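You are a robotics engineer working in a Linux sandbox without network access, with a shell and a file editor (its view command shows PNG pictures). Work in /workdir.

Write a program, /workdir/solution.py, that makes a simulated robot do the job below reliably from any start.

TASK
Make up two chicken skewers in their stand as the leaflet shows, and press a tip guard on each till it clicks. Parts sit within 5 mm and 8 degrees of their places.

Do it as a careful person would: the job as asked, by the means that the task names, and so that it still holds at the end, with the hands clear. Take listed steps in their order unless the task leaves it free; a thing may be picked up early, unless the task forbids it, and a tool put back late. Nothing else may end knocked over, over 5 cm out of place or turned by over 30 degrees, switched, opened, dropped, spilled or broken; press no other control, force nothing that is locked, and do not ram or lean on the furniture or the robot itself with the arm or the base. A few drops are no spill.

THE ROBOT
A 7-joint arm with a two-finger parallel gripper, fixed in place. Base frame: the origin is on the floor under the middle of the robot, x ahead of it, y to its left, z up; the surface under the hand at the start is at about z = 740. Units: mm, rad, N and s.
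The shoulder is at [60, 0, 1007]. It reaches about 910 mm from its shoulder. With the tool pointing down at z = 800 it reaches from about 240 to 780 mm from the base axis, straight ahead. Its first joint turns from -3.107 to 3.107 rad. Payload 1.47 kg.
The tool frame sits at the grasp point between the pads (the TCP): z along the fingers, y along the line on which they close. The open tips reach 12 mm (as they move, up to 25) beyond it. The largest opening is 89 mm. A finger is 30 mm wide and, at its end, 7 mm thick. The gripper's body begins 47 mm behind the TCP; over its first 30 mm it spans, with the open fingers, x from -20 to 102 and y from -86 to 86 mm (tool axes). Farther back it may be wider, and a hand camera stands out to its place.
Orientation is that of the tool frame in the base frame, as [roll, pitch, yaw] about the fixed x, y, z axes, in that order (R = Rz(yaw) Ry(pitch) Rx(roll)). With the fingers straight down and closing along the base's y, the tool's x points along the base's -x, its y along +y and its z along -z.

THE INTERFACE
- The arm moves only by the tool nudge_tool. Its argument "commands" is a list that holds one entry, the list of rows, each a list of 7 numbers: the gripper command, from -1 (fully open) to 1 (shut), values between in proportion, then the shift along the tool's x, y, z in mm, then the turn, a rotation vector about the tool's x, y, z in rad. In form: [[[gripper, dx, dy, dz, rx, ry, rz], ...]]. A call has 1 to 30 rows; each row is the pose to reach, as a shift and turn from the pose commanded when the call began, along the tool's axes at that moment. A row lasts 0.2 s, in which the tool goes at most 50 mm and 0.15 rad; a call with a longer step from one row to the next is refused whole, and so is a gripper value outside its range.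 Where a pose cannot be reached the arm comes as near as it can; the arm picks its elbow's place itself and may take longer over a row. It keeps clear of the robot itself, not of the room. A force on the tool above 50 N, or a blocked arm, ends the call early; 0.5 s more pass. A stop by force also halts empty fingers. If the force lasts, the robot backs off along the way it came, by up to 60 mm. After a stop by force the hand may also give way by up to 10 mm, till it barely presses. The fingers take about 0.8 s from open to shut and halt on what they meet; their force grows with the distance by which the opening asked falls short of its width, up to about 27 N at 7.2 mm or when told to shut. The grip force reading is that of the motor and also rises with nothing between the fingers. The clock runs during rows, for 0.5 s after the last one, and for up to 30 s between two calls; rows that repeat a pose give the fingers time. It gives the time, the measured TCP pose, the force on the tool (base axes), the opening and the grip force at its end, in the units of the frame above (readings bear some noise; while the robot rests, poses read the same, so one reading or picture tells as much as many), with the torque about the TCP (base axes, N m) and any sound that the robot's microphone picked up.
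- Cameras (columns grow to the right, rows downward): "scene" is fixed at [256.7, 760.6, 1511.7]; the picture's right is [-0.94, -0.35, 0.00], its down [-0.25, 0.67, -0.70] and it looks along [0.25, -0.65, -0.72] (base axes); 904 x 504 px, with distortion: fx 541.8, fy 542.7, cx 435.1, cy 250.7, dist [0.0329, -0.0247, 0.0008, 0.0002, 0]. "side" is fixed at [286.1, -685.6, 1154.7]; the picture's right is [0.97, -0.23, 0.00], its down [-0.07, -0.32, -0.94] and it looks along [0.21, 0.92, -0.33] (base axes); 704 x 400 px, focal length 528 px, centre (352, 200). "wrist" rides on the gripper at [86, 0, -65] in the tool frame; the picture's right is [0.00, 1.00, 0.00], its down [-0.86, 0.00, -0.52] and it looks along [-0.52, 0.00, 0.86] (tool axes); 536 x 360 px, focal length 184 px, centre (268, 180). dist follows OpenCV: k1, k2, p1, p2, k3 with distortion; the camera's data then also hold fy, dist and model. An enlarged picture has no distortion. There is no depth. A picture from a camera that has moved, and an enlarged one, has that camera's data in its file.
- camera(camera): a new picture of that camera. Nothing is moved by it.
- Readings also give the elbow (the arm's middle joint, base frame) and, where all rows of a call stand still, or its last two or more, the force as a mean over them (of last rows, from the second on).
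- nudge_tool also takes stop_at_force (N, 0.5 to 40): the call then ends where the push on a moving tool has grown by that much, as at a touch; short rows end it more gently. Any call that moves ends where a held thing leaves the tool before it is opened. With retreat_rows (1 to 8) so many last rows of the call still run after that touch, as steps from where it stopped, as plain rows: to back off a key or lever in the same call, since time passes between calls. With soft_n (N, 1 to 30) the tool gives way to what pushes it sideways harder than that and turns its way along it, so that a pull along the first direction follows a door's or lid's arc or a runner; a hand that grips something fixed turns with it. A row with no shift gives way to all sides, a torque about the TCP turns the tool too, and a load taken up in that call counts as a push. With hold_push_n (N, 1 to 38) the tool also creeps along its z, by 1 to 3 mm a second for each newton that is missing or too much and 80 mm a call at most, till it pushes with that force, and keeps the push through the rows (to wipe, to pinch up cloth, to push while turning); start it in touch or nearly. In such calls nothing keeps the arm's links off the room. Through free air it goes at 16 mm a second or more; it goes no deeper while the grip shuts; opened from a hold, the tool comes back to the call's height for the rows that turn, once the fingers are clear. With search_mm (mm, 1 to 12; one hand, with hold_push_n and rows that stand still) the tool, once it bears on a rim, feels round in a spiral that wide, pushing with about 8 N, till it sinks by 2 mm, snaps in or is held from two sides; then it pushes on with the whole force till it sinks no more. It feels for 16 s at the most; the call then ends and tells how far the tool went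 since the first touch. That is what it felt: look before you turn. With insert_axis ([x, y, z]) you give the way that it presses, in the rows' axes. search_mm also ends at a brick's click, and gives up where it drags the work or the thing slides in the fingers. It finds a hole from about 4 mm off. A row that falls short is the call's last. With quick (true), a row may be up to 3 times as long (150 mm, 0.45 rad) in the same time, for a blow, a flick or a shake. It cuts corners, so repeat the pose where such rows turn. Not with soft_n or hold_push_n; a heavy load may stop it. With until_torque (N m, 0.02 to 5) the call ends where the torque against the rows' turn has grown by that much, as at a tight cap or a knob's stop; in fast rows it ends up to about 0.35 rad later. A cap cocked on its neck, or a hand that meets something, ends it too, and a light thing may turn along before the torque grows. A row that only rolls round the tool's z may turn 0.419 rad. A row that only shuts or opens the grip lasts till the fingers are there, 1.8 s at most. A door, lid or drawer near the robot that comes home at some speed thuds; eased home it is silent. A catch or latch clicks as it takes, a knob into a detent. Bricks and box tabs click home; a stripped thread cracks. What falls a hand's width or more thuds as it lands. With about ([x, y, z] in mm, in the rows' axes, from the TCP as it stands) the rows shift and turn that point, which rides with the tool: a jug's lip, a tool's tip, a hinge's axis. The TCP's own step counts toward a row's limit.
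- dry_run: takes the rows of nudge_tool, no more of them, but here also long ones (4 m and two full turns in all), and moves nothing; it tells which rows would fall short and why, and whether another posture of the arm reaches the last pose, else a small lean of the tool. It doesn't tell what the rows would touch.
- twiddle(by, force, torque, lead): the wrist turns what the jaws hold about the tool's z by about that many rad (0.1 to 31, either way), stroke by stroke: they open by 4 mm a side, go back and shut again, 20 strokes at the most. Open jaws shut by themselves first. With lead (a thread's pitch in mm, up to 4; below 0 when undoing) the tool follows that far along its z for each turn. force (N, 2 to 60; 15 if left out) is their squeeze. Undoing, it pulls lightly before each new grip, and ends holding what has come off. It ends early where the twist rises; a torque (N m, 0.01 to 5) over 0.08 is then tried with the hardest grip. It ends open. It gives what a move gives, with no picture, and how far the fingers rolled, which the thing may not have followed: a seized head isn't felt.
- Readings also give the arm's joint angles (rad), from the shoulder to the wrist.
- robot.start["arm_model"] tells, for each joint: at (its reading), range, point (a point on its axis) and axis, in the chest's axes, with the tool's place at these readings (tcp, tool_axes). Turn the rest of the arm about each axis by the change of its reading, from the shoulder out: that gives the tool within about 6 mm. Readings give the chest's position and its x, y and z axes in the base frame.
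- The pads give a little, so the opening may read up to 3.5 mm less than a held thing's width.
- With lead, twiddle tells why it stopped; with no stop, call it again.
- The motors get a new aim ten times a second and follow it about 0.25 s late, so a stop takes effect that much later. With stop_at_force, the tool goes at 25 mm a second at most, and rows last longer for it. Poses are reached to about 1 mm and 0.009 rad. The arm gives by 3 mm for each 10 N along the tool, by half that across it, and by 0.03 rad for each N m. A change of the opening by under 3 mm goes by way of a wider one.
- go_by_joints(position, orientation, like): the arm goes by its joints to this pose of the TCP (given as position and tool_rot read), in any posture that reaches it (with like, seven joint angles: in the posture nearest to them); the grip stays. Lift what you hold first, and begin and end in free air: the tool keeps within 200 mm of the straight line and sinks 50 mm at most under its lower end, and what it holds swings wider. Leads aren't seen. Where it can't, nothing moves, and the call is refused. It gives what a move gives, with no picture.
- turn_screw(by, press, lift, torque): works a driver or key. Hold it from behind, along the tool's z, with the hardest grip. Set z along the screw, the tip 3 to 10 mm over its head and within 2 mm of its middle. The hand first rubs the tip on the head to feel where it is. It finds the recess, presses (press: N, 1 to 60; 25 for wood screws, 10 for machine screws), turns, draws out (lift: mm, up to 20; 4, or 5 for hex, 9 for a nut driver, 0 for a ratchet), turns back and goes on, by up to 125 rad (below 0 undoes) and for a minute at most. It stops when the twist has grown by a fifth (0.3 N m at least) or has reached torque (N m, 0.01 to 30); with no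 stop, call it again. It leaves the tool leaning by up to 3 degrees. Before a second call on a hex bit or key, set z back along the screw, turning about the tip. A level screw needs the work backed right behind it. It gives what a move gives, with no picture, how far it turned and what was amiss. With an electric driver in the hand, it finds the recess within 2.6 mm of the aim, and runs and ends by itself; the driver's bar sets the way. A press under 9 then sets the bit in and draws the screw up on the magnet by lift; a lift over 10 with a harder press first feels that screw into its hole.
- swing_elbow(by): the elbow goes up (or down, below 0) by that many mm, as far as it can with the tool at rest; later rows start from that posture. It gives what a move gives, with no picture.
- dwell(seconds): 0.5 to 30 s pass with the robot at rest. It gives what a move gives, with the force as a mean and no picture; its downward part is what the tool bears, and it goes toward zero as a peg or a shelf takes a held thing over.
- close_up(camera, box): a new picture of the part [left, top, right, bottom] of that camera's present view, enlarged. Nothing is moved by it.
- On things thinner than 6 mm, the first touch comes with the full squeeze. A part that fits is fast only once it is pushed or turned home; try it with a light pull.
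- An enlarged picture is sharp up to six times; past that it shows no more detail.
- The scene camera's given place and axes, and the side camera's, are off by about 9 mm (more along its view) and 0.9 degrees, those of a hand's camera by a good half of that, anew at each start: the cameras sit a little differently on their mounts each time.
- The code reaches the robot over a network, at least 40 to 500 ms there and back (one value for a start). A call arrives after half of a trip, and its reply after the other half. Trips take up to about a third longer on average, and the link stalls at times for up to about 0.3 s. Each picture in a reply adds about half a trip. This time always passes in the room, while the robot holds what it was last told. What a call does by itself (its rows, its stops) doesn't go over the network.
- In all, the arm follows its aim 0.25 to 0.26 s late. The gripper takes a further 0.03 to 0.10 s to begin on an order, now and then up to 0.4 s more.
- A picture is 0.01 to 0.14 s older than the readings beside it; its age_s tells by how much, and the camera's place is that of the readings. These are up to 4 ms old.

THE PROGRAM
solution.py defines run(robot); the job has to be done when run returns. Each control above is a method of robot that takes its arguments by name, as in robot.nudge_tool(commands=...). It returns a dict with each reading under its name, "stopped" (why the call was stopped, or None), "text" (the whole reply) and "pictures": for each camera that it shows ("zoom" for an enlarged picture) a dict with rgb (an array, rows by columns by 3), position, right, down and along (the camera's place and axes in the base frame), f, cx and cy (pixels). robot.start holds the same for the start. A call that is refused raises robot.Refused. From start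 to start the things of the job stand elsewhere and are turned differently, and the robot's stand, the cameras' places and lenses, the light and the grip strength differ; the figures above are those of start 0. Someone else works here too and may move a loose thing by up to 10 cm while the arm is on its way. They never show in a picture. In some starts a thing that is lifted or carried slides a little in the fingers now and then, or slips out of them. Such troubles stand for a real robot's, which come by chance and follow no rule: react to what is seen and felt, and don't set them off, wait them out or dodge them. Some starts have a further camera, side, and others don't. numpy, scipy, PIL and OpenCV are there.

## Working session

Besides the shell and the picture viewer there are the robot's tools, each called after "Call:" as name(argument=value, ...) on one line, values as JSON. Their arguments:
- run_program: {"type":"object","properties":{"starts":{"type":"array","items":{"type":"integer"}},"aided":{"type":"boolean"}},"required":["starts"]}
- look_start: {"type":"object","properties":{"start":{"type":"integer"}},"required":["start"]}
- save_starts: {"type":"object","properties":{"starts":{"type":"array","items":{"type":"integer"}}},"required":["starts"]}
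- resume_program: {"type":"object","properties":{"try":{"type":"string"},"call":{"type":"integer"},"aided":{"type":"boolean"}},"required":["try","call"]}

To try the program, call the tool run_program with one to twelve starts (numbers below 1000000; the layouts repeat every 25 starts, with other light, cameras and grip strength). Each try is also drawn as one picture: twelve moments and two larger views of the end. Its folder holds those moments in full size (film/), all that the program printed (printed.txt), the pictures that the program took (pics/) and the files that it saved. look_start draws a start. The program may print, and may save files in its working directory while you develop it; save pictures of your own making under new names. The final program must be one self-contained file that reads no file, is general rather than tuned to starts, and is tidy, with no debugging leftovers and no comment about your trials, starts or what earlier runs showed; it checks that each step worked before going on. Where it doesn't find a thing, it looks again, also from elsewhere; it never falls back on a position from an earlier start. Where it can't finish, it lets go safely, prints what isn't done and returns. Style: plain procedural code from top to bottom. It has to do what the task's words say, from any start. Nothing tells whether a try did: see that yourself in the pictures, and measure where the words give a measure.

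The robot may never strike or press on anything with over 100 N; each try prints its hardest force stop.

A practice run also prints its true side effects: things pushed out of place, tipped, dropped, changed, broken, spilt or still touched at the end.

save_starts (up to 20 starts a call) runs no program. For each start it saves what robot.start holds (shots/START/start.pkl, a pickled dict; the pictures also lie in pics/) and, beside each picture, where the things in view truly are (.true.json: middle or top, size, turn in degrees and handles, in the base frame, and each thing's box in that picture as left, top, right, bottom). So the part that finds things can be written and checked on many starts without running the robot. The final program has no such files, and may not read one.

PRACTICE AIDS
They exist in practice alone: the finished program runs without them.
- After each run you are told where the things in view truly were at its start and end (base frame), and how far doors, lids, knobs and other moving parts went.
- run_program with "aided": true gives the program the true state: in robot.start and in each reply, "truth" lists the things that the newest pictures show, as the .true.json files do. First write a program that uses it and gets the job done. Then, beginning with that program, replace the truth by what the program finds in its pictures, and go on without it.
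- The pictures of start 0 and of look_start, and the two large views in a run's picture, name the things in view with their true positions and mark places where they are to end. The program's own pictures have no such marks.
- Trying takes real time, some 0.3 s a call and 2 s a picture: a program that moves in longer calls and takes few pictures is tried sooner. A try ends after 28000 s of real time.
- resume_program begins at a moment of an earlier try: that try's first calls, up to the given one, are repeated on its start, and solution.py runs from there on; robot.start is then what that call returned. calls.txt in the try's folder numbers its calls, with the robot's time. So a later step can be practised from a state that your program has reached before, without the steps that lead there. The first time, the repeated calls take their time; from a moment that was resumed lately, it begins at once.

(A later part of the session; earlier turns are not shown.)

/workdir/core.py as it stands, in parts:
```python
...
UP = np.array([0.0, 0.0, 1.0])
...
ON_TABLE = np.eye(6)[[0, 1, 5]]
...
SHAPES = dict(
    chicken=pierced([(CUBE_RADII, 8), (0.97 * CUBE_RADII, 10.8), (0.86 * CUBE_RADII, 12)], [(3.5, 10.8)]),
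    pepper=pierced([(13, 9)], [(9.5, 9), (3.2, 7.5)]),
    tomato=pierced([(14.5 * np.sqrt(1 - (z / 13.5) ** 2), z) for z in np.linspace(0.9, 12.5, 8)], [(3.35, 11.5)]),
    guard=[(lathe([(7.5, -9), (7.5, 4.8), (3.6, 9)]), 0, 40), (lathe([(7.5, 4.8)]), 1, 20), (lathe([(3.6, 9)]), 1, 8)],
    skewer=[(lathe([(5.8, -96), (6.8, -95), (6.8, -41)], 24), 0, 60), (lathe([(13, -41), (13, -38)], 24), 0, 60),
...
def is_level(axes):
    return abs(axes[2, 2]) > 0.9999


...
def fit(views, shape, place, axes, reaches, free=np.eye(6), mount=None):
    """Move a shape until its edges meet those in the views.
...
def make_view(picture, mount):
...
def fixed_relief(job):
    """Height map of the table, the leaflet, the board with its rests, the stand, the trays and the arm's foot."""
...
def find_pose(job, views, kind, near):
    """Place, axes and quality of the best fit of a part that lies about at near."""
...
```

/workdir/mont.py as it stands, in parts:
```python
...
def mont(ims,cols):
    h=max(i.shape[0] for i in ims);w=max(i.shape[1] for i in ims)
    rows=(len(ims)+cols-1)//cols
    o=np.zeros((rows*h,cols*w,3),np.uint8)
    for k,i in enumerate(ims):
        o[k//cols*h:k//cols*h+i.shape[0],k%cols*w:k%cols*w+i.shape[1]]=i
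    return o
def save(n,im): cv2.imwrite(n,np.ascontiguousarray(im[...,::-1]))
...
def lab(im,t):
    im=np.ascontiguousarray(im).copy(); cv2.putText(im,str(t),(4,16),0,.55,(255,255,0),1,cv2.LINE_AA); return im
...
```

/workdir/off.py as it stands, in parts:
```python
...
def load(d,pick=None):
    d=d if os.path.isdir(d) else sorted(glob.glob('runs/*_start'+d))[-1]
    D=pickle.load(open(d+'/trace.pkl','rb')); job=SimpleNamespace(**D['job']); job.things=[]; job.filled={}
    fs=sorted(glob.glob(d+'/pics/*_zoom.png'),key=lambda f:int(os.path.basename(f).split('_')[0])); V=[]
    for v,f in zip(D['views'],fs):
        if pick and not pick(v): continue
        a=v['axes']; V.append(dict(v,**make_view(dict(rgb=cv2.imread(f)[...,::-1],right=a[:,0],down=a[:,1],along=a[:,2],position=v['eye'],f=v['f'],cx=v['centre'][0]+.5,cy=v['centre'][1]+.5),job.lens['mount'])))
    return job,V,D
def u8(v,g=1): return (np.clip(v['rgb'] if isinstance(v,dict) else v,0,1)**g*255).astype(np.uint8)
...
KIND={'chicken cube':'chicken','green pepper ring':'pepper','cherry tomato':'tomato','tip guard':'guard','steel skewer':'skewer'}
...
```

```bash
cd /workdir && awk '/#139 t/{s=NR} /#151 t/{e=NR} {a[NR]=$0} END{for(i=s-10;i<=e;i++)print a[i]}' runs/021_start121/trace.txt | cut -c1-150; grep -E "^pose" runs/021_start128/trace.txt | cut -c1-130 | tail -8
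```

```text
SEATED skewer TRUTH skewer d[ 0.7 -0.9  0.1] yaw-8 tilt0 stand [469.37 240.93 753.91] [[470.0, 240.0, 771.0]]
pose chicken [50, 51, 52] [545.41 260.72 765.91] tilt0 q0.64 TRUTH chicken d[ 0.6 -0.7  0.1] yaw131 tilt0
plan chicken [545.41 260.72 765.91] cost1.8 hold [ 4.  0. 24.] tilt-30 az 130->-90 open 43.1 goal [469.38 285.93 830.91]
  #134 t178 pick_up/set_fingers/glide [406.8, 354.4, 1047.9] F [0.3, 0.1, 0.4] gap 42.8  {'mean force': [0.03, 0.3, 0.19]}
  #135 t180 come_above/travel/swing [556.0, 249.3, 1047.0] F [-0.6, -0.3, -0.4] gap 42.8  
  #136 t182 pick_up/come_above/glide [555.5, 251.2, 841.0] F [1.0, -0.4, -0.1] gap 42.8  
   view 53 ['pick_up'] TRUTH chicken d[ 0.6 -0.7  0.1] yaw131 tilt0
   fit pick_up q0.60 [-0.17 -0.07  0.  ]
   fit pick_up q0.65 [-0.11 -0.08  0.  ]
  #138 t186 add_part/pick_up/glide [555.6, 249.2, 784.3] F [-0.3, 0.2, 0.6] gap 42.8  
  #139 t187 pick_up/set_fingers/glide [555.5, 249.2, 784.3] F [0.7, -0.3, 0.6] gap 28.6  {'mean force': [-0.29, 0.05, 0.02]}
   view 54 ['see_held'] TRUTH chicken d[ 20.5 -23.9   0.1] yaw129 tilt0
   fit see_held q-0.03 [ 0.59 -0.38  0.14]
   best see_held chicken q0.10 [ 3.86 -4.63 -9.53]
held chicken [ 4.11 -0.   23.61] moved [0. 0. 0.] turned [0. 0. 0.]
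  #141 t189 pick_up/withdraw/glide [556.2, 249.6, 839.7] F [0.2, -0.1, 0.0] gap 28.6  
  #142 t191 pick_up/withdraw/glide [555.5, 247.5, 1046.6] F [-0.8, -0.2, -0.9] gap 28.6  
  #143 t197 come_above/travel/swing [469.5, 302.0, 1049.9] F [-0.1, -0.3, 0.0] gap 28.6  
  #144 t198 deliver/come_above/glide [469.5, 301.5, 1010.5] F [-1.5, -0.6, -0.7] gap 28.6  
   view 55 ['see_held'] TRUTH chicken d[ 0.4 31.9 -0.1] yaw-91 tilt0
   fit see_held q0.01 [-0.01 -0.23 -0.11]
   best see_held chicken q0.25 [-0.34 -2.3  -4.13]
held chicken [ 4.02  0.36 28.34] moved [-0.08  0.36  4.73] turned [  0.05 -11.34   0.  ]
  #146 t199 deliver/slide_home/glide [470.0, 307.2, 991.1] F [-0.4, -0.4, -0.8] gap 28.6  
  #147 t202 deliver/slide_home/glide [469.8, 306.8, 973.8] F [0.7, 0.1, 0.0] gap 28.6  
  #148 t207 deliver/slide_home/glide [471.1, 306.6, 852.0] F [0.4, 0.7, 0.3] gap 28.6  
  #149 t208 deliver/set_fingers/glide [471.2, 306.7, 852.1] F [0.5, -0.4, 0.7] gap 43.7  {'mean force': [0.12, 0.08, -0.25]}
  #150 t212 deliver/withdraw/glide [470.4, 307.3, 1011.0] F [-0.2, -0.3, -0.2] gap 43.7  
  #151 t213 deliver/withdraw/glide [469.1, 301.1, 1051.4] F [-0.2, 0.3, -0.1] gap 43.7  
pose skewer [39, 40, 41] [510.29 255.5  770.54] tilt90 q0.63 TRUTH skewer d[-0.3 -0.5  0.5] yaw-45 tilt90
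pose chicken [49, 50, 51] [323.22 592.4  766.07] tilt0 q0.62 TRUTH chicken d[-1.2  0.6 -0.1] yaw116 tilt0
pose chicken [56, 57, 58] [365.63 542.91 766.07] tilt0 q0.70 TRUTH chicken d[-0.6  0.1 -0.1] yaw87 tilt0
pose chicken [63, 64, 65] [162.83 619.5  770.07] tilt0 q0.60 TRUTH chicken d[ 0.2 -0.5 -0.1] yaw84 tilt0
pose chicken [73, 74, 75] [455.36 350.86 770.07] tilt180 q0.31 TRUTH chicken d[-1.4 -0.9 -0.1] yaw30 tilt0
pose chicken [79, 80, 81] [428.32 409.09 770.07] tilt0 q0.53 TRUTH chicken d[-0.3 -0.1 -0.1] yaw29 tilt0
pose pepper [89, 90, 91] [552.39 415.69 763.07] tilt0 q0.68 TRUTH pepper d[-0.4  0.3 -0.1] yaw71 tilt0
pose pepper [99, 100, 101] [336.06 238.68 763.07] tilt0 q0.66 TRUTH pepper d[-1.1  0.3 -0.1] yaw-16 tilt0
```

```bash
cd /workdir && cat > t25.py <<'E'
from off import *
ims=[]
for a in sys.argv[1:]:
    d,ns=a.split(':'); ns=list(map(int,ns.split(',')))
    job,V,D=load(d,lambda v:v['n'] in ns)
    ims+=[lab(u8(v,.8),'%s:%d'%(d,v['n'])) for v in V]
save('v/a.png',mont(ims,3))
E
grep -B4 -A1 "held chicken \[ 0.62  0.   26.27" runs/021_start115/trace.txt | cut -c1-150;grep -B14 "held chicken \[ 0.62  0.   26.27" runs/021_start115/trace.txt | grep plan; python t25.py 120:123,124,130 121:53,54,55 128:7,73,74
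```

```text
  #135 t250 pick_up/set_fingers/glide [338.6, 592.0, 787.2] F [0.0, 0.8, -0.2] gap 28.9  {'mean force': [-0.14, -0.44, 0.26]}
   view 53 ['see_held'] TRUTH chicken d[ 0.4 -0.1 -0.1] yaw40 tilt0
   fit see_held q0.08 [-0.08 -0.06 -1.1 ]
   best see_held chicken q0.09 [ 7.01 -8.43 -1.9 ]
held chicken [ 0.62  0.   26.27] moved [0. 0. 0.] turned [0. 0. 0.]
  #137 t253 pick_up/withdraw/glide [339.1, 591.2, 842.5] F [0.5, 0.8, -0.2] gap 28.9  
plan chicken [328.3  603.84 766.15] cost2.4 hold [-0. -0. 27.] tilt38 az -50->-135 open 43.1 goal [271.8  534.21 831.15]
```

View /workdir/v/a.png

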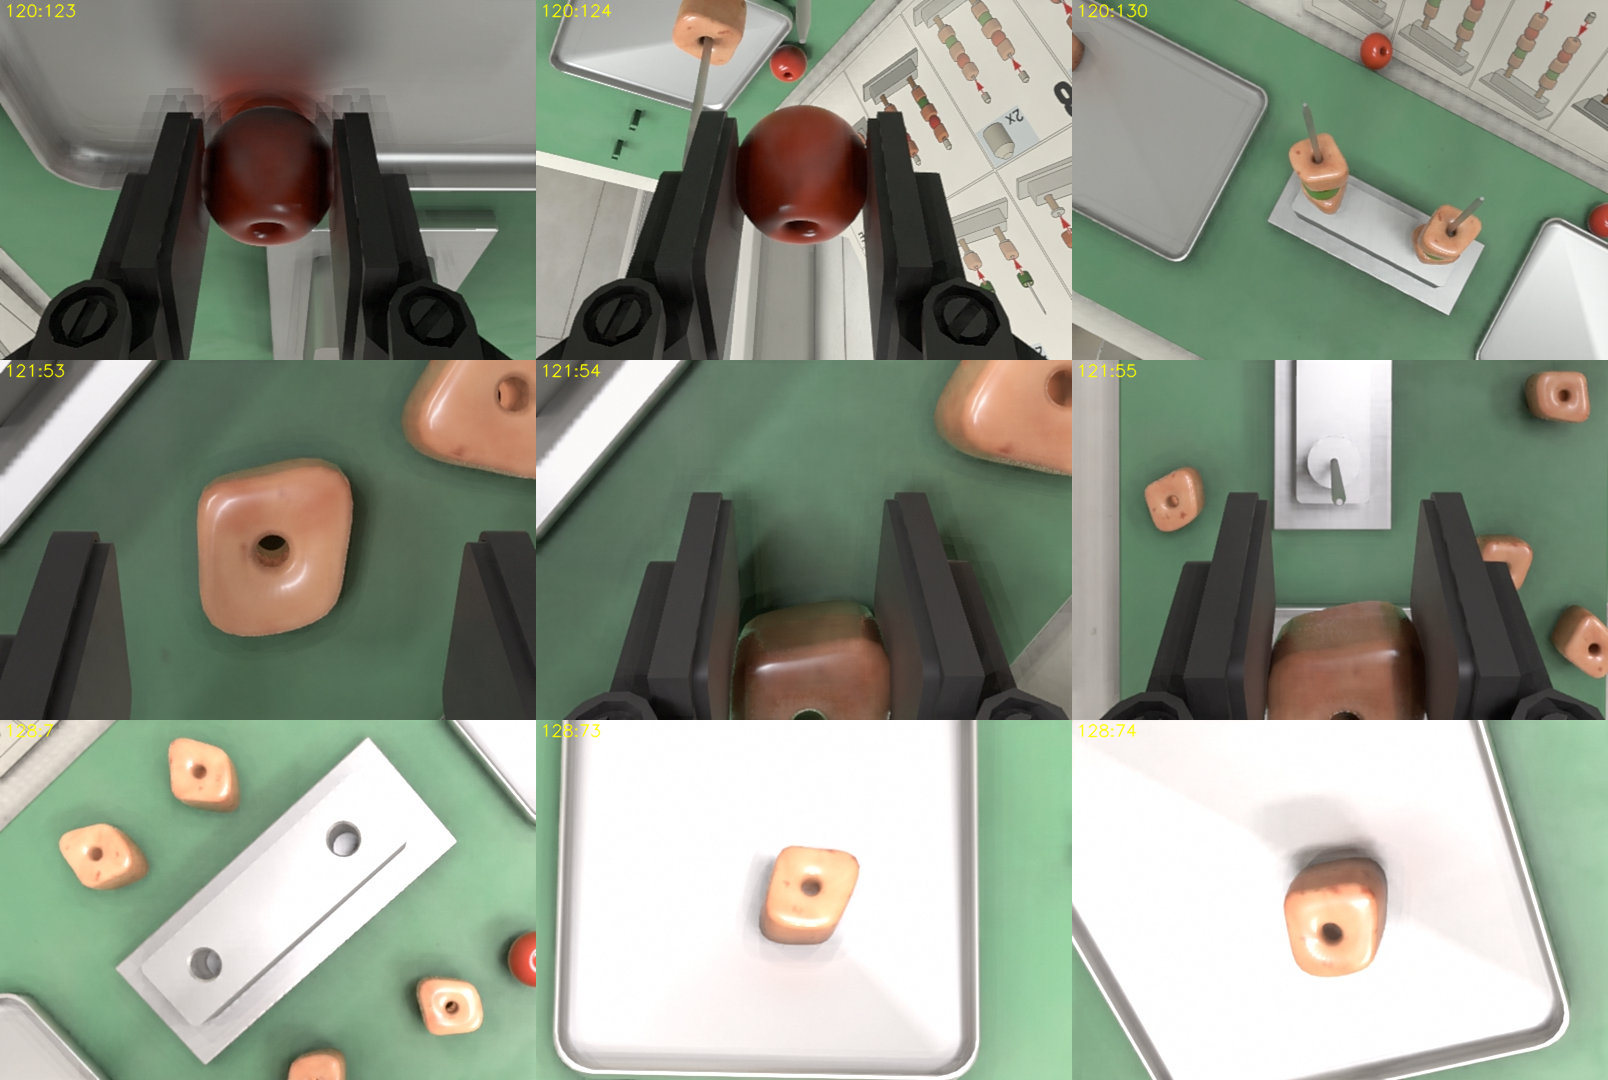

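```bash
cd /workdir && cat > t26.py <<'E'
"""collect in-hand views with truth"""
from off import *
import re
out=[]
for d in sorted(sum([glob.glob('runs/'+a+'*') for a in sys.argv[1:]],[])):
    job,V,D=load(d,lambda v:'see_held' in v['stack']); V={v['n']:v for v in V}
    _,W,_=load(d,lambda v:v['stack'][0]=='pick_up' or 'examine' in v['stack']); W={v['n']:v for v in W}
    poses=[]
    for l in open(d+'/trace.txt'):
        arr=[np.array(x.replace(',',' ').split(),float) for x in re.findall(r'\[([-\d., e]*?)\]',l)]
        if l.startswith('pose'): poses.append((l.split()[1],arr[0].astype(int),arr[1]))
        m=re.match(r"   view (\d+) \['(\w+)",l)
        if not m: continue
        n=int(m.group(1))
        if m.group(2)=='pick_up': pv=W[n]; continue
        v=V[n]
        if 'pick_up' in v['stack']:
            kind,ns,p=min(poses[::-1],key=lambda e:np.linalg.norm(e[2]-pv['target']))
            vs=[W[i] for i in ns]
            p,R,q=find_pose(SimpleNamespace(**vars(job),ground=fixed_relief(job)),vs,kind,vs[0]['target'] if kind!='skewer' else W[ns[0]-3]['target'])
            p,R,_=fit(vs+[pv]*2,SHAPES[kind],p,R,[2,1.5,1],ON_TABLE if is_level(R) else np.eye(6))
            cur=dict(run=d[-3:],kind=kind,pose=((p-v['p'])@v['R']*[1,0,1],v['R'].T@R),views=[]); out.append(cur)
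        T=[t for t in v['truth'] if KIND.get(t['name'])==kind]
        t=min(T,key=lambda t:np.linalg.norm(np.array(t['centre'])-v['target']))
        v=dict(v,true=(np.array(t['centre'])-v['p'])@v['R'],tilt=t['tilt'],yaw=t['yaw'],rgb=u8(v)); del v['truth'],v['tone']
        cur['views'].append(v)
pickle.dump(out,open('/tmp/held_%s.pkl'%sys.argv[1],'wb'))
E
export OMP_NUM_THREADS=1 OPENBLAS_NUM_THREADS=1; time (python t26.py 020 & python t26.py 021; wait); python - <<'E'
import pickle,numpy as np
np.set_printoptions(precision=1,suppress=True)
H=pickle.load(open('/tmp/held_020.pkl','rb'))+pickle.load(open('/tmp/held_021.pkl','rb')); print(len(H))
for h in H:
    V=h['views']
    if np.linalg.norm(V[0]['true']-h['pose'][0])>2.2: print('GRIP',h['run'],V[0]['n'],h['kind'],V[0]['true']-h['pose'][0])
    for a,b in zip(V,V[1:]):
        d=b['true']-a['true']
        if np.linalg.norm(d)>1.9: print(h['run'],b['n'],h['kind'],d,'down(pick)',-V[0]['R'][2],'tilt',a['tilt'],b['tilt'],'first' if a is V[0] else '')
E
```

```text
317
GRIP 102 143 chicken [-2.3 -0.   0.4]
107 66 chicken [-1.6 -0.6  2.5] down(pick) [-0.5 -0.   0.9] tilt 0 0 first
108 157 chicken [-0.7  0.   2.3] down(pick) [-0.3  0.   1. ] tilt 0 0 first
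108 200 chicken [ 0.2 -0.5  3.8] down(pick) [0.2 0.  1. ] tilt 0 0 first
GRIP 110 83 pepper [ 2.3  0.3 -0.3]
111 77 chicken [-1.6 -0.4  1.6] down(pick) [-0.5  0.   0.9] tilt 0 1 first
113 64 chicken [-1.3 -0.2  1.5] down(pick) [-0.5 -0.   0.9] tilt 0 0 first
113 78 chicken [-2.2  0.2  2.5] down(pick) [-0.5 -0.   0.9] tilt 0 1 first
113 108 chicken [0.8 0.3 3.5] down(pick) [0.3 0.  0.9] tilt 0 0 first
113 158 chicken [ 0.5 -0.7  3. ] down(pick) [-0. -0.  1.] tilt 0 0 first
119 64 chicken [-0.9  0.6  2.7] down(pick) [-0.5 -0.   0.9] tilt 0 2 first
119 104 chicken [-2.6 -0.4  5.2] down(pick) [-0.5 -0.   0.9] tilt 0 0 first
119 124 tomato [ 0.2 -0.9  2.5] down(pick) [-0.  0.  1.] tilt 0 0 first
119 144 chicken [0.1 0.2 7.9] down(pick) [0. 0. 1.] tilt 0 0 first
120 68 chicken [-2.4  0.8  3.5] down(pick) [-0.5  0.   0.9] tilt 0 1 first
120 114 chicken [ 1.1 -0.2  3.2] down(pick) [0.5 0.  0.8] tilt 0 2 first
GRIP 121 54 chicken [-27.2   0.  -15.8]
real	2m35.711s
user	4m51.740s
sys	0m3.331s
```

```bash
cd /workdir && cat > t27.py <<'E'
from off import *
H=pickle.load(open('/tmp/held_020.pkl','rb'))+pickle.load(open('/tmp/held_021.pkl','rb'))
def rev(v):
    a=v['axes']; return dict(v,**make_view(dict(rgb=v['rgb'],right=a[:,0],down=a[:,1],along=a[:,2],position=v['eye'],f=v['f'],cx=v['centre'][0]+.5,cy=v['centre'][1]+.5),v['mount']))
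def see(v,kind,guess,downs,side,rot):
    R=v['R']; place,axes=v['p']+R@guess[0],R@guess[1]
    free=block_diag(np.vstack([side*R.T]+[0.3*R@d for d in downs]),R.T*[[0.02],[rot],[0.02]])
    starts=[(place,axes)]+[(place+s*R@d,axes) for d in downs for s in (4,8,12)]
    fits=[fit([v],SHAPES[kind],*s,[3,2,1.5,1,1],free) for s in starts]
    p,a,q=max(fits,key=lambda e:e[2]-0.005*np.linalg.norm(e[0]-place))
    return (p-v['p'])@R,R.T@a,q
if __name__=='__main__':
  for side,rot in ((0.03,0.1),(0.01,0.03)):
    E={}
    for h in H:
        if len(h['views'])<2 or h['views'][0]['n']==54 and h['run']=='121': continue
        a,b=map(rev,h['views'][:2]); k=h['kind']
        r=see(a,k,h['pose'],[-a['R'][2]],side,rot); s=see(b,k,r,[-a['R'][2],-b['R'][2]],side,rot); s2=see(b,k,h['pose'],[-a['R'][2],-b['R'][2]],side,rot)
        hx=np.cross(b['R'][:,1],UP); M=np.array([hx,b['R'][:,1],UP])@b['R']
        ang=lambda F: np.degrees(np.arcsin((M@F[:,2])[0]))*np.sign((M@F[:,2])[2])
        for name,p,F in (('pose',*h['pose']),('diff',h['pose'][0]+s[0]-r[0],s[1]@r[1].T@h['pose'][1]),('diff2',h['pose'][0]+s2[0]-r[0],s2[1]@r[1].T@h['pose'][1]),('abs',*s2[:2])):
            e=M@(p-b['true']); E.setdefault((k,name),[]).append([*e,ang(F) if b['tilt']%180==0 else 0])
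        if min(r[2],s2[2])<0.25 and side>.02: print('lowq',h['run'],a['n'],k,round(r[2],2),round(s2[2],2),h['pose'][0],M@(s2[0]-b['true']))
    print(side,rot)
    for key in sorted(E): e=np.array(E[key]); print(' ',key,len(e),'mean',e.mean(0),'sd',e.std(0),'max',np.abs(e).max(0))
E
python t27.py
```

```text
lowq 101 65 chicken 0.53 0.24 [-0.5  0.  22.3] [ 0.21  0.14 -3.49]
lowq 101 135 chicken 0.24 0.32 [ 4.18 -0.   20.15] [-0.35 -0.21 -0.38]
lowq 101 156 tomato 0.42 0.21 [-0.77  0.   15.25] [ 2.28  0.02 -0.81]
lowq 101 166 chicken 0.38 0.17 [ 4.13  0.   16.65] [ 0.12  0.71 -1.2 ]
lowq 101 208 guard 0.12 0.45 [-0.46 -0.   18.54] [ 0.39  0.39 -0.15]
lowq 102 73 pepper 0.08 0.28 [ 5.08 -0.   24.23] [ 0.08 -0.13 -0.14]
lowq 102 113 tomato 0.2 0.28 [ 0.57  0.   14.73] [ 0.74 -0.48 -0.75]
lowq 102 133 chicken 0.18 0.17 [ 0.34  0.   16.23] [ 0.1  -0.37  0.83]
lowq 102 143 chicken 0.38 0.24 [-0.32  0.   15.33] [-1.89  0.34  1.24]
lowq 105 112 chicken 0.22 0.27 [ 8.85 -0.   18.01] [ 0.72  0.24 -0.26]
lowq 106 53 chicken 0.33 0.21 [-0.23  0.   21.91] [-2.64 -0.33  2.34]
lowq 106 63 chicken 0.2 0.36 [ 7.51 -0.   24.29] [ 0.56  0.35 -1.28]
lowq 106 113 tomato 0.43 0.14 [ 7.34  0.   15.37] [-0.8  -0.08 -0.08]
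lowq 106 123 tomato 0.4 0.19 [ 0.04 -0.   14.88] [ 0.66 -0.19 -1.2 ]
lowq 106 159 guard 0.49 0.16 [ 0.3  -0.   17.78] [-0.87 -0.38  1.23]
lowq 107 87 pepper 0.12 0.24 [-3.65 -0.   24.38] [-1.1   0.05  0.52]
lowq 107 127 tomato 0.26 0.21 [-0.8   0.   22.45] [-0.41  0.45 -1.26]
lowq 107 137 tomato 0.51 0.21 [-1.31  0.   22.85] [-0.24 -0.12 -0.72]
lowq 107 167 guard 0.5 0.21 [-0.8   0.   21.92] [-0.32 -0.54 -0.01]
lowq 107 177 guard 0.19 0.24 [ 0.28 -0.   17.05] [ 0.25  0.26 -0.95]
lowq 108 170 chicken 0.52 0.22 [-4.34 -0.   21.41] [ 1.17 -0.44 -6.8 ]
lowq 108 180 tomato 0.38 0.16 [-0.17  0.   14.85] [-0.1   0.01  1.31]
lowq 108 190 tomato 0.34 0.25 [ 1.4   0.   14.95] [-1.1   0.64 -0.02]
lowq 108 229 guard 0.29 0.24 [-3.68 -0.   17.65] [-1.09  0.5   0.76]
lowq 109 68 chicken 0.32 0.25 [-0.11 -0.   21.93] [-0.13 -0.22  0.22]
lowq 109 78 pepper 0.14 0.17 [-3.79 -0.   24.31] [ 0.63 -0.08 -4.85]
lowq 109 108 chicken 0.17 0.26 [ 3.83  0.   20.1 ] [-0.26  0.35 -0.03]
lowq 109 152 chicken 0.49 0.23 [ 0.59  0.   17.96] [ 1.    0.25 -0.8 ]
lowq 109 177 guard 0.19 0.2 [ 7.98 -0.   20.38] [-0.5   0.36  0.73]
lowq 110 53 chicken 0.44 0.21 [-3.91  0.   19.53] [ 0.44  0.44 -4.17]
lowq 110 73 pepper 0.24 0.29 [-3.83 -0.   24.41] [-0.64  0.03  0.79]
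lowq 110 83 pepper 0.23 0.43 [-0.44 -0.   23.59] [ 0.82 -0.07 -0.56]
lowq 110 123 tomato 0.33 0.19 [ 0.05 -0.   15.35] [-0.22  0.28 -0.38]
lowq 110 153 guard 0.22 0.4 [ 0.32 -0.   18.16] [-0.47  0.46 -0.03]
lowq 110 164 guard 0.43 0.19 [-8.11 -0.   18.55] [ 1.27 -0.03 -0.56]
lowq 114 76 pepper 0.47 0.2 [-2.57  0.   24.23] [0.22 0.19 0.04]
lowq 114 148 tomato 0.29 0.21 [-0.48  0.   14.96] [-0.17 -0.17  0.29]
lowq 114 158 tomato 0.16 0.23 [-0.51  0.   15.26] [-0.09  0.27  0.49]
lowq 114 198 guard 0.21 0.5 [ 4.78 -0.   18.46] [ 0.86 -0.23 -1.01]
lowq 111 106 chicken 0.39 0.24 [ 0.92  0.   20.21] [-1.33 -0.11  2.28]
lowq 111 189 guard 0.18 0.3 [ 0.19  0.   18.1 ] [-1.32 -0.    1.88]
lowq 112 57 chicken 0.39 0.25 [ 0.59 -0.   22.56] [ 1.23  0.03 -1.93]
lowq 112 117 tomato 0.34 0.22 [ 0.22 -0.   15.54] [-1.28  0.29  1.17]
lowq 112 139 tomato 0.23 0.18 [ 0.34 -0.   15.24] [-0.62  0.08  0.33]
lowq 112 169 guard 0.3 0.23 [-0.55  0.   22.16] [ 1.65 -0.39 -0.97]
lowq 113 137 tomato 0.21 0.2 [ 0.23 -0.   14.97] [ 0.95  0.03 -0.2 ]
lowq 113 157 chicken 0.41 0.22 [ 0.25 -0.   15.47] [ 1.03  0.37 -0.48]
lowq 115 75 chicken 0.23 0.5 [-0.21 -0.   22.25] [-0.1   0.34 -1.79]
lowq 115 95 pepper 0.24 0.29 [ 4.29  0.   26.02] [-1.38  0.51 -0.35]
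lowq 115 115 chicken 0.36 0.23 [ 4.7  -0.   20.49] [ 0.85  0.45 -0.87]
lowq 115 125 tomato 0.25 0.33 [ 0.6  -0.   14.65] [-0.09 -0.27 -0.16]
lowq 115 175 guard 0.14 0.23 [ 4.44 -0.   25.72] [ 0.33 -0.09 -0.16]
lowq 116 135 tomato 0.25 0.17 [-0.34  0.   14.7 ] [0.28 0.02 1.06]
lowq 116 145 chicken 0.25 0.35 [-0.77 -0.   16.01] [-0.11 -0.03  1.41]
lowq 117 73 pepper 0.22 0.16 [-11.48   0.    17.87] [-1.11  0.05  1.3 ]
lowq 117 83 pepper 0.26 0.19 [-3.75  0.   24.42] [-0.08  0.16 -2.85]
lowq 117 93 chicken 0.23 0.27 [ 2.84  0.   20.54] [ 0.08  0.01 -1.14]
lowq 117 115 tomato 0.29 0.17 [-0.59  0.   15.66] [ 0.59 -0.08 -2.11]
lowq 117 125 tomato 0.33 0.16 [-0.27 -0.   14.46] [ 0.8   0.31 -2.  ]
lowq 117 155 guard 0.5 0.22 [ 0.39  0.   17.66] [-1.74  0.58  0.71]
lowq 118 48 skewer 0.2 0.23 [ 8.26  0.   23.19] [ 1.47 -0.12 -0.41]
lowq 118 61 skewer 0.21 0.39 [ 7.72  0.   22.04] [ 3.73  0.08 -1.18]
lowq 118 78 chicken 0.31 0.25 [-0.26 -0.   22.72] [-0.63  0.52 -7.35]
lowq 118 124 chicken 0.34 0.2 [ 3.67  0.   20.25] [-1.29 -0.4   0.63]
lowq 118 154 tomato 0.33 0.25 [ 0.88 -0.   15.63] [-0.61 -0.11  0.5 ]
lowq 118 194 guard 0.25 0.37 [ 0.39 -0.   17.82] [-0.83 -0.14  1.49]
lowq 119 83 pepper 0.21 0.24 [-4.5  -0.   24.13] [-0.32  0.21  2.2 ]
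lowq 119 103 chicken 0.39 0.21 [ 0.11  0.   21.62] [ 1.56  0.31 -2.12]
lowq 120 67 chicken 0.39 0.23 [ 0.48  0.   21.33] [ 0.73 -0.38  3.74]
lowq 120 93 pepper 0.24 0.23 [-4.04  0.   23.73] [ 1.49 -0.09 -7.87]
lowq 120 123 tomato 0.35 0.24 [ 0.19 -0.   20.93] [ 0.54  0.23 -0.02]
lowq 120 146 tomato 0.39 0.17 [ 4.08 -0.   14.45] [-0.85  0.83  0.08]
lowq 121 112 chicken 0.23 0.39 [ 8.76 -0.   19.14] [-0.97 -0.47 -0.3 ]
lowq 122 53 chicken 0.28 0.25 [-4.73 -0.   22.06] [-1.72 -0.11  2.87]
lowq 122 73 pepper 0.14 0.32 [-4.16 -0.   24.02] [-1.51  0.21  3.26]
lowq 122 83 pepper 0.23 0.19 [-4.05  0.   23.82] [ 1.32  0.02 -6.03]
lowq 122 93 chicken 0.21 0.32 [-0.32  0.   19.26] [-0.78 -0.33 -2.15]
lowq 122 123 tomato 0.31 0.22 [ 4.25 -0.   13.67] [-1.55 -0.13 -0.75]
lowq 122 163 guard 0.06 0.19 [ 0.52 -0.   17.78] [ 0.92 -0.56 -1.75]
0.03 0.1
  ('chicken', 'abs') 126 mean [-0.1  -0.   -0.4   0.25] sd [0.92 0.34 1.91 0.53] max [2.64 0.74 7.35 1.86]
  ('chicken', 'diff') 126 mean [-0.09 -0.    0.    0.25] sd [0.93 0.34 1.8  0.5 ] max [2.65 0.74 9.16 1.86]
  ('chicken', 'diff2') 126 mean [-0.09 -0.    0.05  0.03] sd [0.93 0.34 1.88 0.52] max [2.67 0.77 7.66 1.9 ]
  ('chicken', 'pose') 126 mean [-0.13 -0.    0.71 -0.01] sd [0.9  0.34 1.26 0.15] max [2.66 0.76 7.74 0.4 ]
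  ('guard', 'abs') 39 mean [-0.   -0.03  0.04 -0.09] sd [0.82 0.35 1.1  0.17] max [1.74 0.69 3.57 0.51]
  ('guard', 'diff') 39 mean [-0.   -0.02  0.14 -0.08] sd [0.82 0.35 1.13 0.17] max [1.73 0.68 3.32 0.51]
  ('guard', 'diff2') 39 mean [-0.   -0.03  0.13 -0.02] sd [0.82 0.35 1.12 0.2 ] max [1.74 0.78 3.29 0.48]
  ('guard', 'pose') 39 mean [-0.01 -0.01  0.33 -0.03] sd [0.82 0.35 0.53 0.14] max [1.74 0.66 2.05 0.34]
  ('pepper', 'abs') 44 mean [-0.04 -0.04 -0.46  0.18] sd [0.99 0.34 2.5  0.38] max [2.77 0.76 7.87 1.66]
  ('pepper', 'diff') 44 mean [-0.   -0.04 -0.13  0.18] sd [1.04 0.34 2.29 0.32] max [3.02 0.84 7.29 0.97]
  ('pepper', 'diff2') 44 mean [-0.09 -0.03 -0.16  0.09] sd [1.12 0.34 2.26 0.45] max [3.29 0.92 7.25 1.32]
  ('pepper', 'pose') 44 mean [-0.09 -0.05  0.34  0.01] sd [0.95 0.29 0.59 0.13] max [2.22 0.66 1.8  0.4 ]
  ('skewer', 'abs') 44 mean [ 0.68 -0.06 -0.31 -0.2 ] sd [1.12 0.37 0.42 0.52] max [3.83 0.89 1.44 1.39]
  ('skewer', 'diff') 44 mean [ 0.56 -0.03 -0.28 -0.16] sd [1.21 0.36 0.43 0.59] max [4.18 0.81 1.33 2.07]
  ('skewer', 'diff2') 44 mean [ 0.3  -0.07 -0.3  -0.27] sd [1.58 0.47 0.4  0.74] max [4.35 1.05 1.28 1.96]
  ('skewer', 'pose') 44 mean [-0.12 -0.07  0.28 -0.05] sd [0.57 0.35 0.89 0.16] max [1.41 0.82 2.25 0.47]
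  ('tomato', 'abs') 42 mean [-0.1   0.07 -0.07 -0.09] sd [0.81 0.34 1.04 0.27] max [2.28 0.85 2.47 0.83]
  ('tomato', 'diff') 42 mean [-0.1   0.07  0.06 -0.09] sd [0.81 0.34 1.14 0.25] max [2.28 0.86 2.86 0.8 ]
  ('tomato', 'diff2') 42 mean [-0.1   0.06 -0.03 -0.01] sd [0.81 0.34 1.18 0.31] max [2.27 0.85 2.98 0.92]
  ('tomato', 'pose') 42 mean [-0.1   0.07  0.32 -0.03] sd [0.81 0.33 0.58 0.13] max [2.29 0.84 1.83 0.34]
0.01 0.03
  ('chicken', 'abs') 126 mean [-0.1  -0.   -0.39  0.  ] sd [0.92 0.34 1.87 0.15] max [2.66 0.74 6.46 0.36]
  ('chicken', 'diff') 126 mean [-0.1  -0.   -0.    0.01] sd [0.93 0.34 1.77 0.15] max [2.66 0.74 7.07 0.36]
  ('chicken', 'diff2') 126 mean [-0.09 -0.    0.06 -0.01] sd [0.93 0.34 1.84 0.15] max [2.66 0.75 7.34 0.41]
  ('chicken', 'pose') 126 mean [-0.13 -0.    0.71 -0.01] sd [0.9  0.34 1.26 0.15] max [2.66 0.76 7.74 0.4 ]
  ('guard', 'abs') 39 mean [-0.01 -0.01  0.06 -0.03] sd [0.82 0.35 1.11 0.14] max [1.74 0.66 3.69 0.35]
  ('guard', 'diff') 39 mean [-0.01 -0.01  0.14 -0.03] sd [0.82 0.35 1.12 0.14] max [1.74 0.66 3.3  0.36]
  ('guard', 'diff2') 39 mean [-0.   -0.01  0.15 -0.03] sd [0.82 0.35 1.11 0.14] max [1.74 0.67 3.15 0.34]
  ('guard', 'pose') 39 mean [-0.01 -0.01  0.33 -0.03] sd [0.82 0.35 0.53 0.14] max [1.74 0.66 2.05 0.34]
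  ('pepper', 'abs') 44 mean [ 0.01 -0.03 -0.42  0.02] sd [1.1  0.32 2.56 0.13] max [3.11 0.75 7.86 0.37]
  ('pepper', 'diff') 44 mean [ 0.05 -0.03 -0.12  0.02] sd [1.17 0.32 2.36 0.13] max [3.47 0.83 7.8  0.37]
  ('pepper', 'diff2') 44 mean [-0.03 -0.03 -0.11  0.02] sd [1.26 0.33 2.34 0.14] max [3.82 0.92 7.68 0.39]
  ('pepper', 'pose') 44 mean [-0.09 -0.05  0.34  0.01] sd [0.95 0.29 0.59 0.13] max [2.22 0.66 1.8  0.4 ]
  ('skewer', 'abs') 44 mean [ 0.91 -0.06 -0.3  -0.09] sd [1.24 0.35 0.45 0.19] max [4.42 0.83 1.45 0.57]
  ('skewer', 'diff') 44 mean [ 1.01 -0.06 -0.34 -0.09] sd [2.11 0.35 0.45 0.21] max [12.86  0.83  1.45  0.63]
  ('skewer', 'diff2') 44 mean [ 0.66 -0.06 -0.3  -0.13] sd [1.34 0.35 0.45 0.2 ] max [4.58 0.82 1.45 0.64]
  ('skewer', 'pose') 44 mean [-0.12 -0.07  0.28 -0.05] sd [0.57 0.35 0.89 0.16] max [1.41 0.82 2.25 0.47]
  ('tomato', 'abs') 42 mean [-0.1   0.07 -0.09 -0.04] sd [0.81 0.33 1.04 0.14] max [2.28 0.84 2.46 0.37]
  ('tomato', 'diff') 42 mean [-0.1   0.07 -0.01 -0.04] sd [0.81 0.33 1.12 0.14] max [2.28 0.84 2.8  0.37]
  ('tomato', 'diff2') 42 mean [-0.1   0.07 -0.06 -0.03] sd [0.81 0.33 1.1  0.14] max [2.28 0.84 2.93 0.38]
  ('tomato', 'pose') 42 mean [-0.1   0.07  0.32 -0.03] sd [0.81 0.33 0.58 0.13] max [2.29 0.84 1.83 0.34]
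```

```bash
cd /workdir && cat > t28.py <<'E'
from t27 import *
def see(v,kind,guess,sig,slides=(),pen=0.01):
    R=v['R']; place,axes=v['p']+R@guess[0],R@guess[1]
    free=block_diag(np.array([np.cross(R[:,1],UP)*sig[0],R[:,1]*.1,UP*sig[1]]),R.T*[[0.03],[sig[2]],[0.03]])
    starts=[(place,axes)]+[(place+s*R@d,axes) for d in slides for s in (4,8,12)]
    fits=[fit([v],SHAPES[kind],*s,[3,2,1.5,1,1],free) for s in starts]
    p,a,q=max(fits,key=lambda e:e[2]-pen*np.linalg.norm(e[0]-place))
    return (p-v['p'])@R,R.T@a,q
if __name__=='__main__':
  E={};Q={}
  for h in H:
    if len(h['views'])<2 or h['views'][0]['n']==54 and h['run']=='121': continue
    a,b=map(rev,h['views'][:2]); k=h['kind']
    hx=np.cross(b['R'][:,1],UP); M=np.array([hx,b['R'][:,1],UP])@b['R']
    ang=lambda F: np.degrees(np.arcsin((M@F[:,2])[0]))*np.sign((M@F[:,2])[2])
    c=[('pose',*h['pose'],1)]
    for sig in ((.1,.03,.1),(.15,.06,.1),(.3,.3,.3)):
        r=see(a,k,h['pose'],sig); c.append(('ref%s'%(sig,),*r))
        s=see(b,k,r,(.06,.3,.1) if sig[0]<.3 else sig,[-a['R'][2],-b['R'][2]]); c.append(('del%s'%(sig,),*s))
        c.append(('dif%s'%(sig,),h['pose'][0]+s[0]-r[0],s[1]@r[1].T@h['pose'][1],1))
    for name,p,F,q in c:
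        e=M@(p-b['true']); E.setdefault((k,name),[]).append([e[0],e[2],ang(F) if b['tilt']%180==0 else 0,q])
  for key in sorted(E): e=np.array(E[key]); print(key[0][:3],key[1].replace(' ','').ljust(19),'rms',np.sqrt((e**2).mean(0))[:3],'max',np.abs(e).max(0)[:3],'q',np.percentile(e[:,3],[0,5,50]))
E
python t28.py
```

```text
chi del(0.1,0.03,0.1)   rms [0.92 1.25 0.99] max [2.61 4.58 2.67] q [0.18 0.31 0.44]
chi del(0.15,0.06,0.1)  rms [0.95 1.23 1.09] max [2.7  4.55 2.77] q [0.17 0.3  0.44]
chi del(0.3,0.3,0.3)    rms [1.01 0.95 2.2 ] max [2.79 4.2  4.46] q [0.21 0.37 0.5 ]
chi dif(0.1,0.03,0.1)   rms [0.89 1.25 0.64] max [2.41 4.57 2.17] q [1. 1. 1.]
chi dif(0.15,0.06,0.1)  rms [0.89 1.22 0.64] max [2.43 4.51 2.07] q [1. 1. 1.]
chi dif(0.3,0.3,0.3)    rms [0.86 0.81 1.1 ] max [1.98 4.71 5.25] q [1. 1. 1.]
chi pose                rms [0.91 1.44 0.15] max [2.66 7.74 0.4 ] q [1. 1. 1.]
chi ref(0.1,0.03,0.1)   rms [0.94 1.44 0.52] max [2.54 7.7  1.63] q [0.05 0.18 0.46]
chi ref(0.15,0.06,0.1)  rms [0.96 1.43 0.6 ] max [2.66 7.66 1.72] q [0.18 0.25 0.48]
chi ref(0.3,0.3,0.3)    rms [1.   1.49 1.91] max [2.82 7.82 4.6 ] q [0.2  0.29 0.5 ]
gua del(0.1,0.03,0.1)   rms [0.86 0.96 0.34] max [2.04 1.97 0.99] q [0.09 0.25 0.39]
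gua del(0.15,0.06,0.1)  rms [0.87 0.97 0.34] max [2.09 2.01 0.97] q [0.09 0.23 0.39]
gua del(0.3,0.3,0.3)    rms [1.   1.   1.45] max [2.43 1.96 3.44] q [0.08 0.29 0.46]
gua dif(0.1,0.03,0.1)   rms [0.81 0.97 0.19] max [1.69 2.02 0.52] q [1. 1. 1.]
gua dif(0.15,0.06,0.1)  rms [0.81 0.98 0.2 ] max [1.69 2.12 0.52] q [1. 1. 1.]
gua dif(0.3,0.3,0.3)    rms [0.93 0.9  0.78] max [2.51 1.9  2.04] q [1. 1. 1.]
gua pose                rms [0.82 0.63 0.14] max [1.74 2.05 0.34] q [1. 1. 1.]
gua ref(0.1,0.03,0.1)   rms [0.86 0.62 0.27] max [2.08 2.04 0.81] q [0.2  0.28 0.43]
gua ref(0.15,0.06,0.1)  rms [0.88 0.61 0.26] max [2.14 2.01 0.78] q [0.21 0.28 0.45]
gua ref(0.3,0.3,0.3)    rms [0.85 0.59 0.91] max [1.91 1.44 2.15] q [0.22 0.29 0.47]
pep del(0.1,0.03,0.1)   rms [0.95 1.45 0.69] max [3.29 3.32 1.9 ] q [0.12 0.22 0.54]
pep del(0.15,0.06,0.1)  rms [0.82 1.44 0.68] max [1.72 3.34 2.01] q [0.1  0.23 0.55]
pep del(0.3,0.3,0.3)    rms [0.74 0.92 0.81] max [1.9  2.84 2.29] q [0.27 0.32 0.63]
pep dif(0.1,0.03,0.1)   rms [0.97 1.46 0.41] max [3.08 3.34 1.25] q [1. 1. 1.]
pep dif(0.15,0.06,0.1)  rms [0.85 1.44 0.38] max [1.86 3.38 1.04] q [1. 1. 1.]
pep dif(0.3,0.3,0.3)    rms [0.78 0.75 0.52] max [1.93 2.61 1.51] q [1. 1. 1.]
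pep pose                rms [0.95 0.68 0.13] max [2.22 1.8  0.4 ] q [1. 1. 1.]
pep ref(0.1,0.03,0.1)   rms [0.91 0.68 0.41] max [1.75 1.82 1.01] q [-0.02  0.2   0.55]
pep ref(0.15,0.06,0.1)  rms [0.92 0.65 0.43] max [1.76 1.7  1.15] q [0.07 0.2  0.55]
pep ref(0.3,0.3,0.3)    rms [0.87 0.7  0.82] max [1.74 1.99 1.99] q [0.1  0.23 0.56]
ske del(0.1,0.03,0.1)   rms [1.42 0.48 0.74] max [4.6  1.2  2.01] q [0.31 0.36 0.44]
ske del(0.15,0.06,0.1)  rms [1.42 0.48 0.74] max [4.59 1.21 1.98] q [0.31 0.36 0.44]
ske del(0.3,0.3,0.3)    rms [1.56 0.54 0.82] max [5.66 1.41 2.09] q [0.32 0.38 0.45]
ske dif(0.1,0.03,0.1)   rms [1.42 0.48 0.71] max [4.59 1.06 1.78] q [1. 1. 1.]
ske dif(0.15,0.06,0.1)  rms [1.42 0.48 0.72] max [4.58 1.06 1.79] q [1. 1. 1.]
ske dif(0.3,0.3,0.3)    rms [1.48 0.46 0.75] max [4.79 1.05 2.59] q [1. 1. 1.]
ske pose                rms [0.59 0.94 0.17] max [1.41 2.25 0.47] q [1. 1. 1.]
ske ref(0.1,0.03,0.1)   rms [0.59 0.93 0.37] max [1.4  2.59 0.93] q [0.36 0.42 0.52]
ske ref(0.15,0.06,0.1)  rms [0.58 0.93 0.37] max [1.37 2.6  0.92] q [0.36 0.42 0.52]
ske ref(0.3,0.3,0.3)    rms [0.7  0.92 0.42] max [1.53 2.61 1.16] q [0.39 0.42 0.52]
tom del(0.1,0.03,0.1)   rms [0.81 0.89 0.44] max [2.43 2.31 1.04] q [0.17 0.24 0.36]
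tom del(0.15,0.06,0.1)  rms [0.81 1.   0.44] max [2.49 2.98 1.  ] q [0.17 0.23 0.36]
tom del(0.3,0.3,0.3)    rms [1.72 1.58 2.6 ] max [3.83 2.83 5.39] q [0.17 0.37 0.52]
tom dif(0.1,0.03,0.1)   rms [0.81 0.9  0.28] max [2.24 2.31 0.85] q [1. 1. 1.]
tom dif(0.15,0.06,0.1)  rms [0.81 1.   0.29] max [2.24 2.91 0.87] q [1. 1. 1.]
tom dif(0.3,0.3,0.3)    rms [1.33 0.93 0.77] max [2.92 1.96 3.38] q [1. 1. 1.]
tom pose                rms [0.82 0.66 0.13] max [2.29 1.83 0.34] q [1. 1. 1.]
tom ref(0.1,0.03,0.1)   rms [0.82 0.66 0.28] max [2.47 1.82 0.72] q [0.23 0.26 0.39]
tom ref(0.15,0.06,0.1)  rms [0.81 0.66 0.27] max [2.53 1.81 0.59] q [0.22 0.26 0.41]
tom ref(0.3,0.3,0.3)    rms [1.   1.22 2.28] max [2.46 2.9  4.25] q [0.26 0.38 0.51]
```

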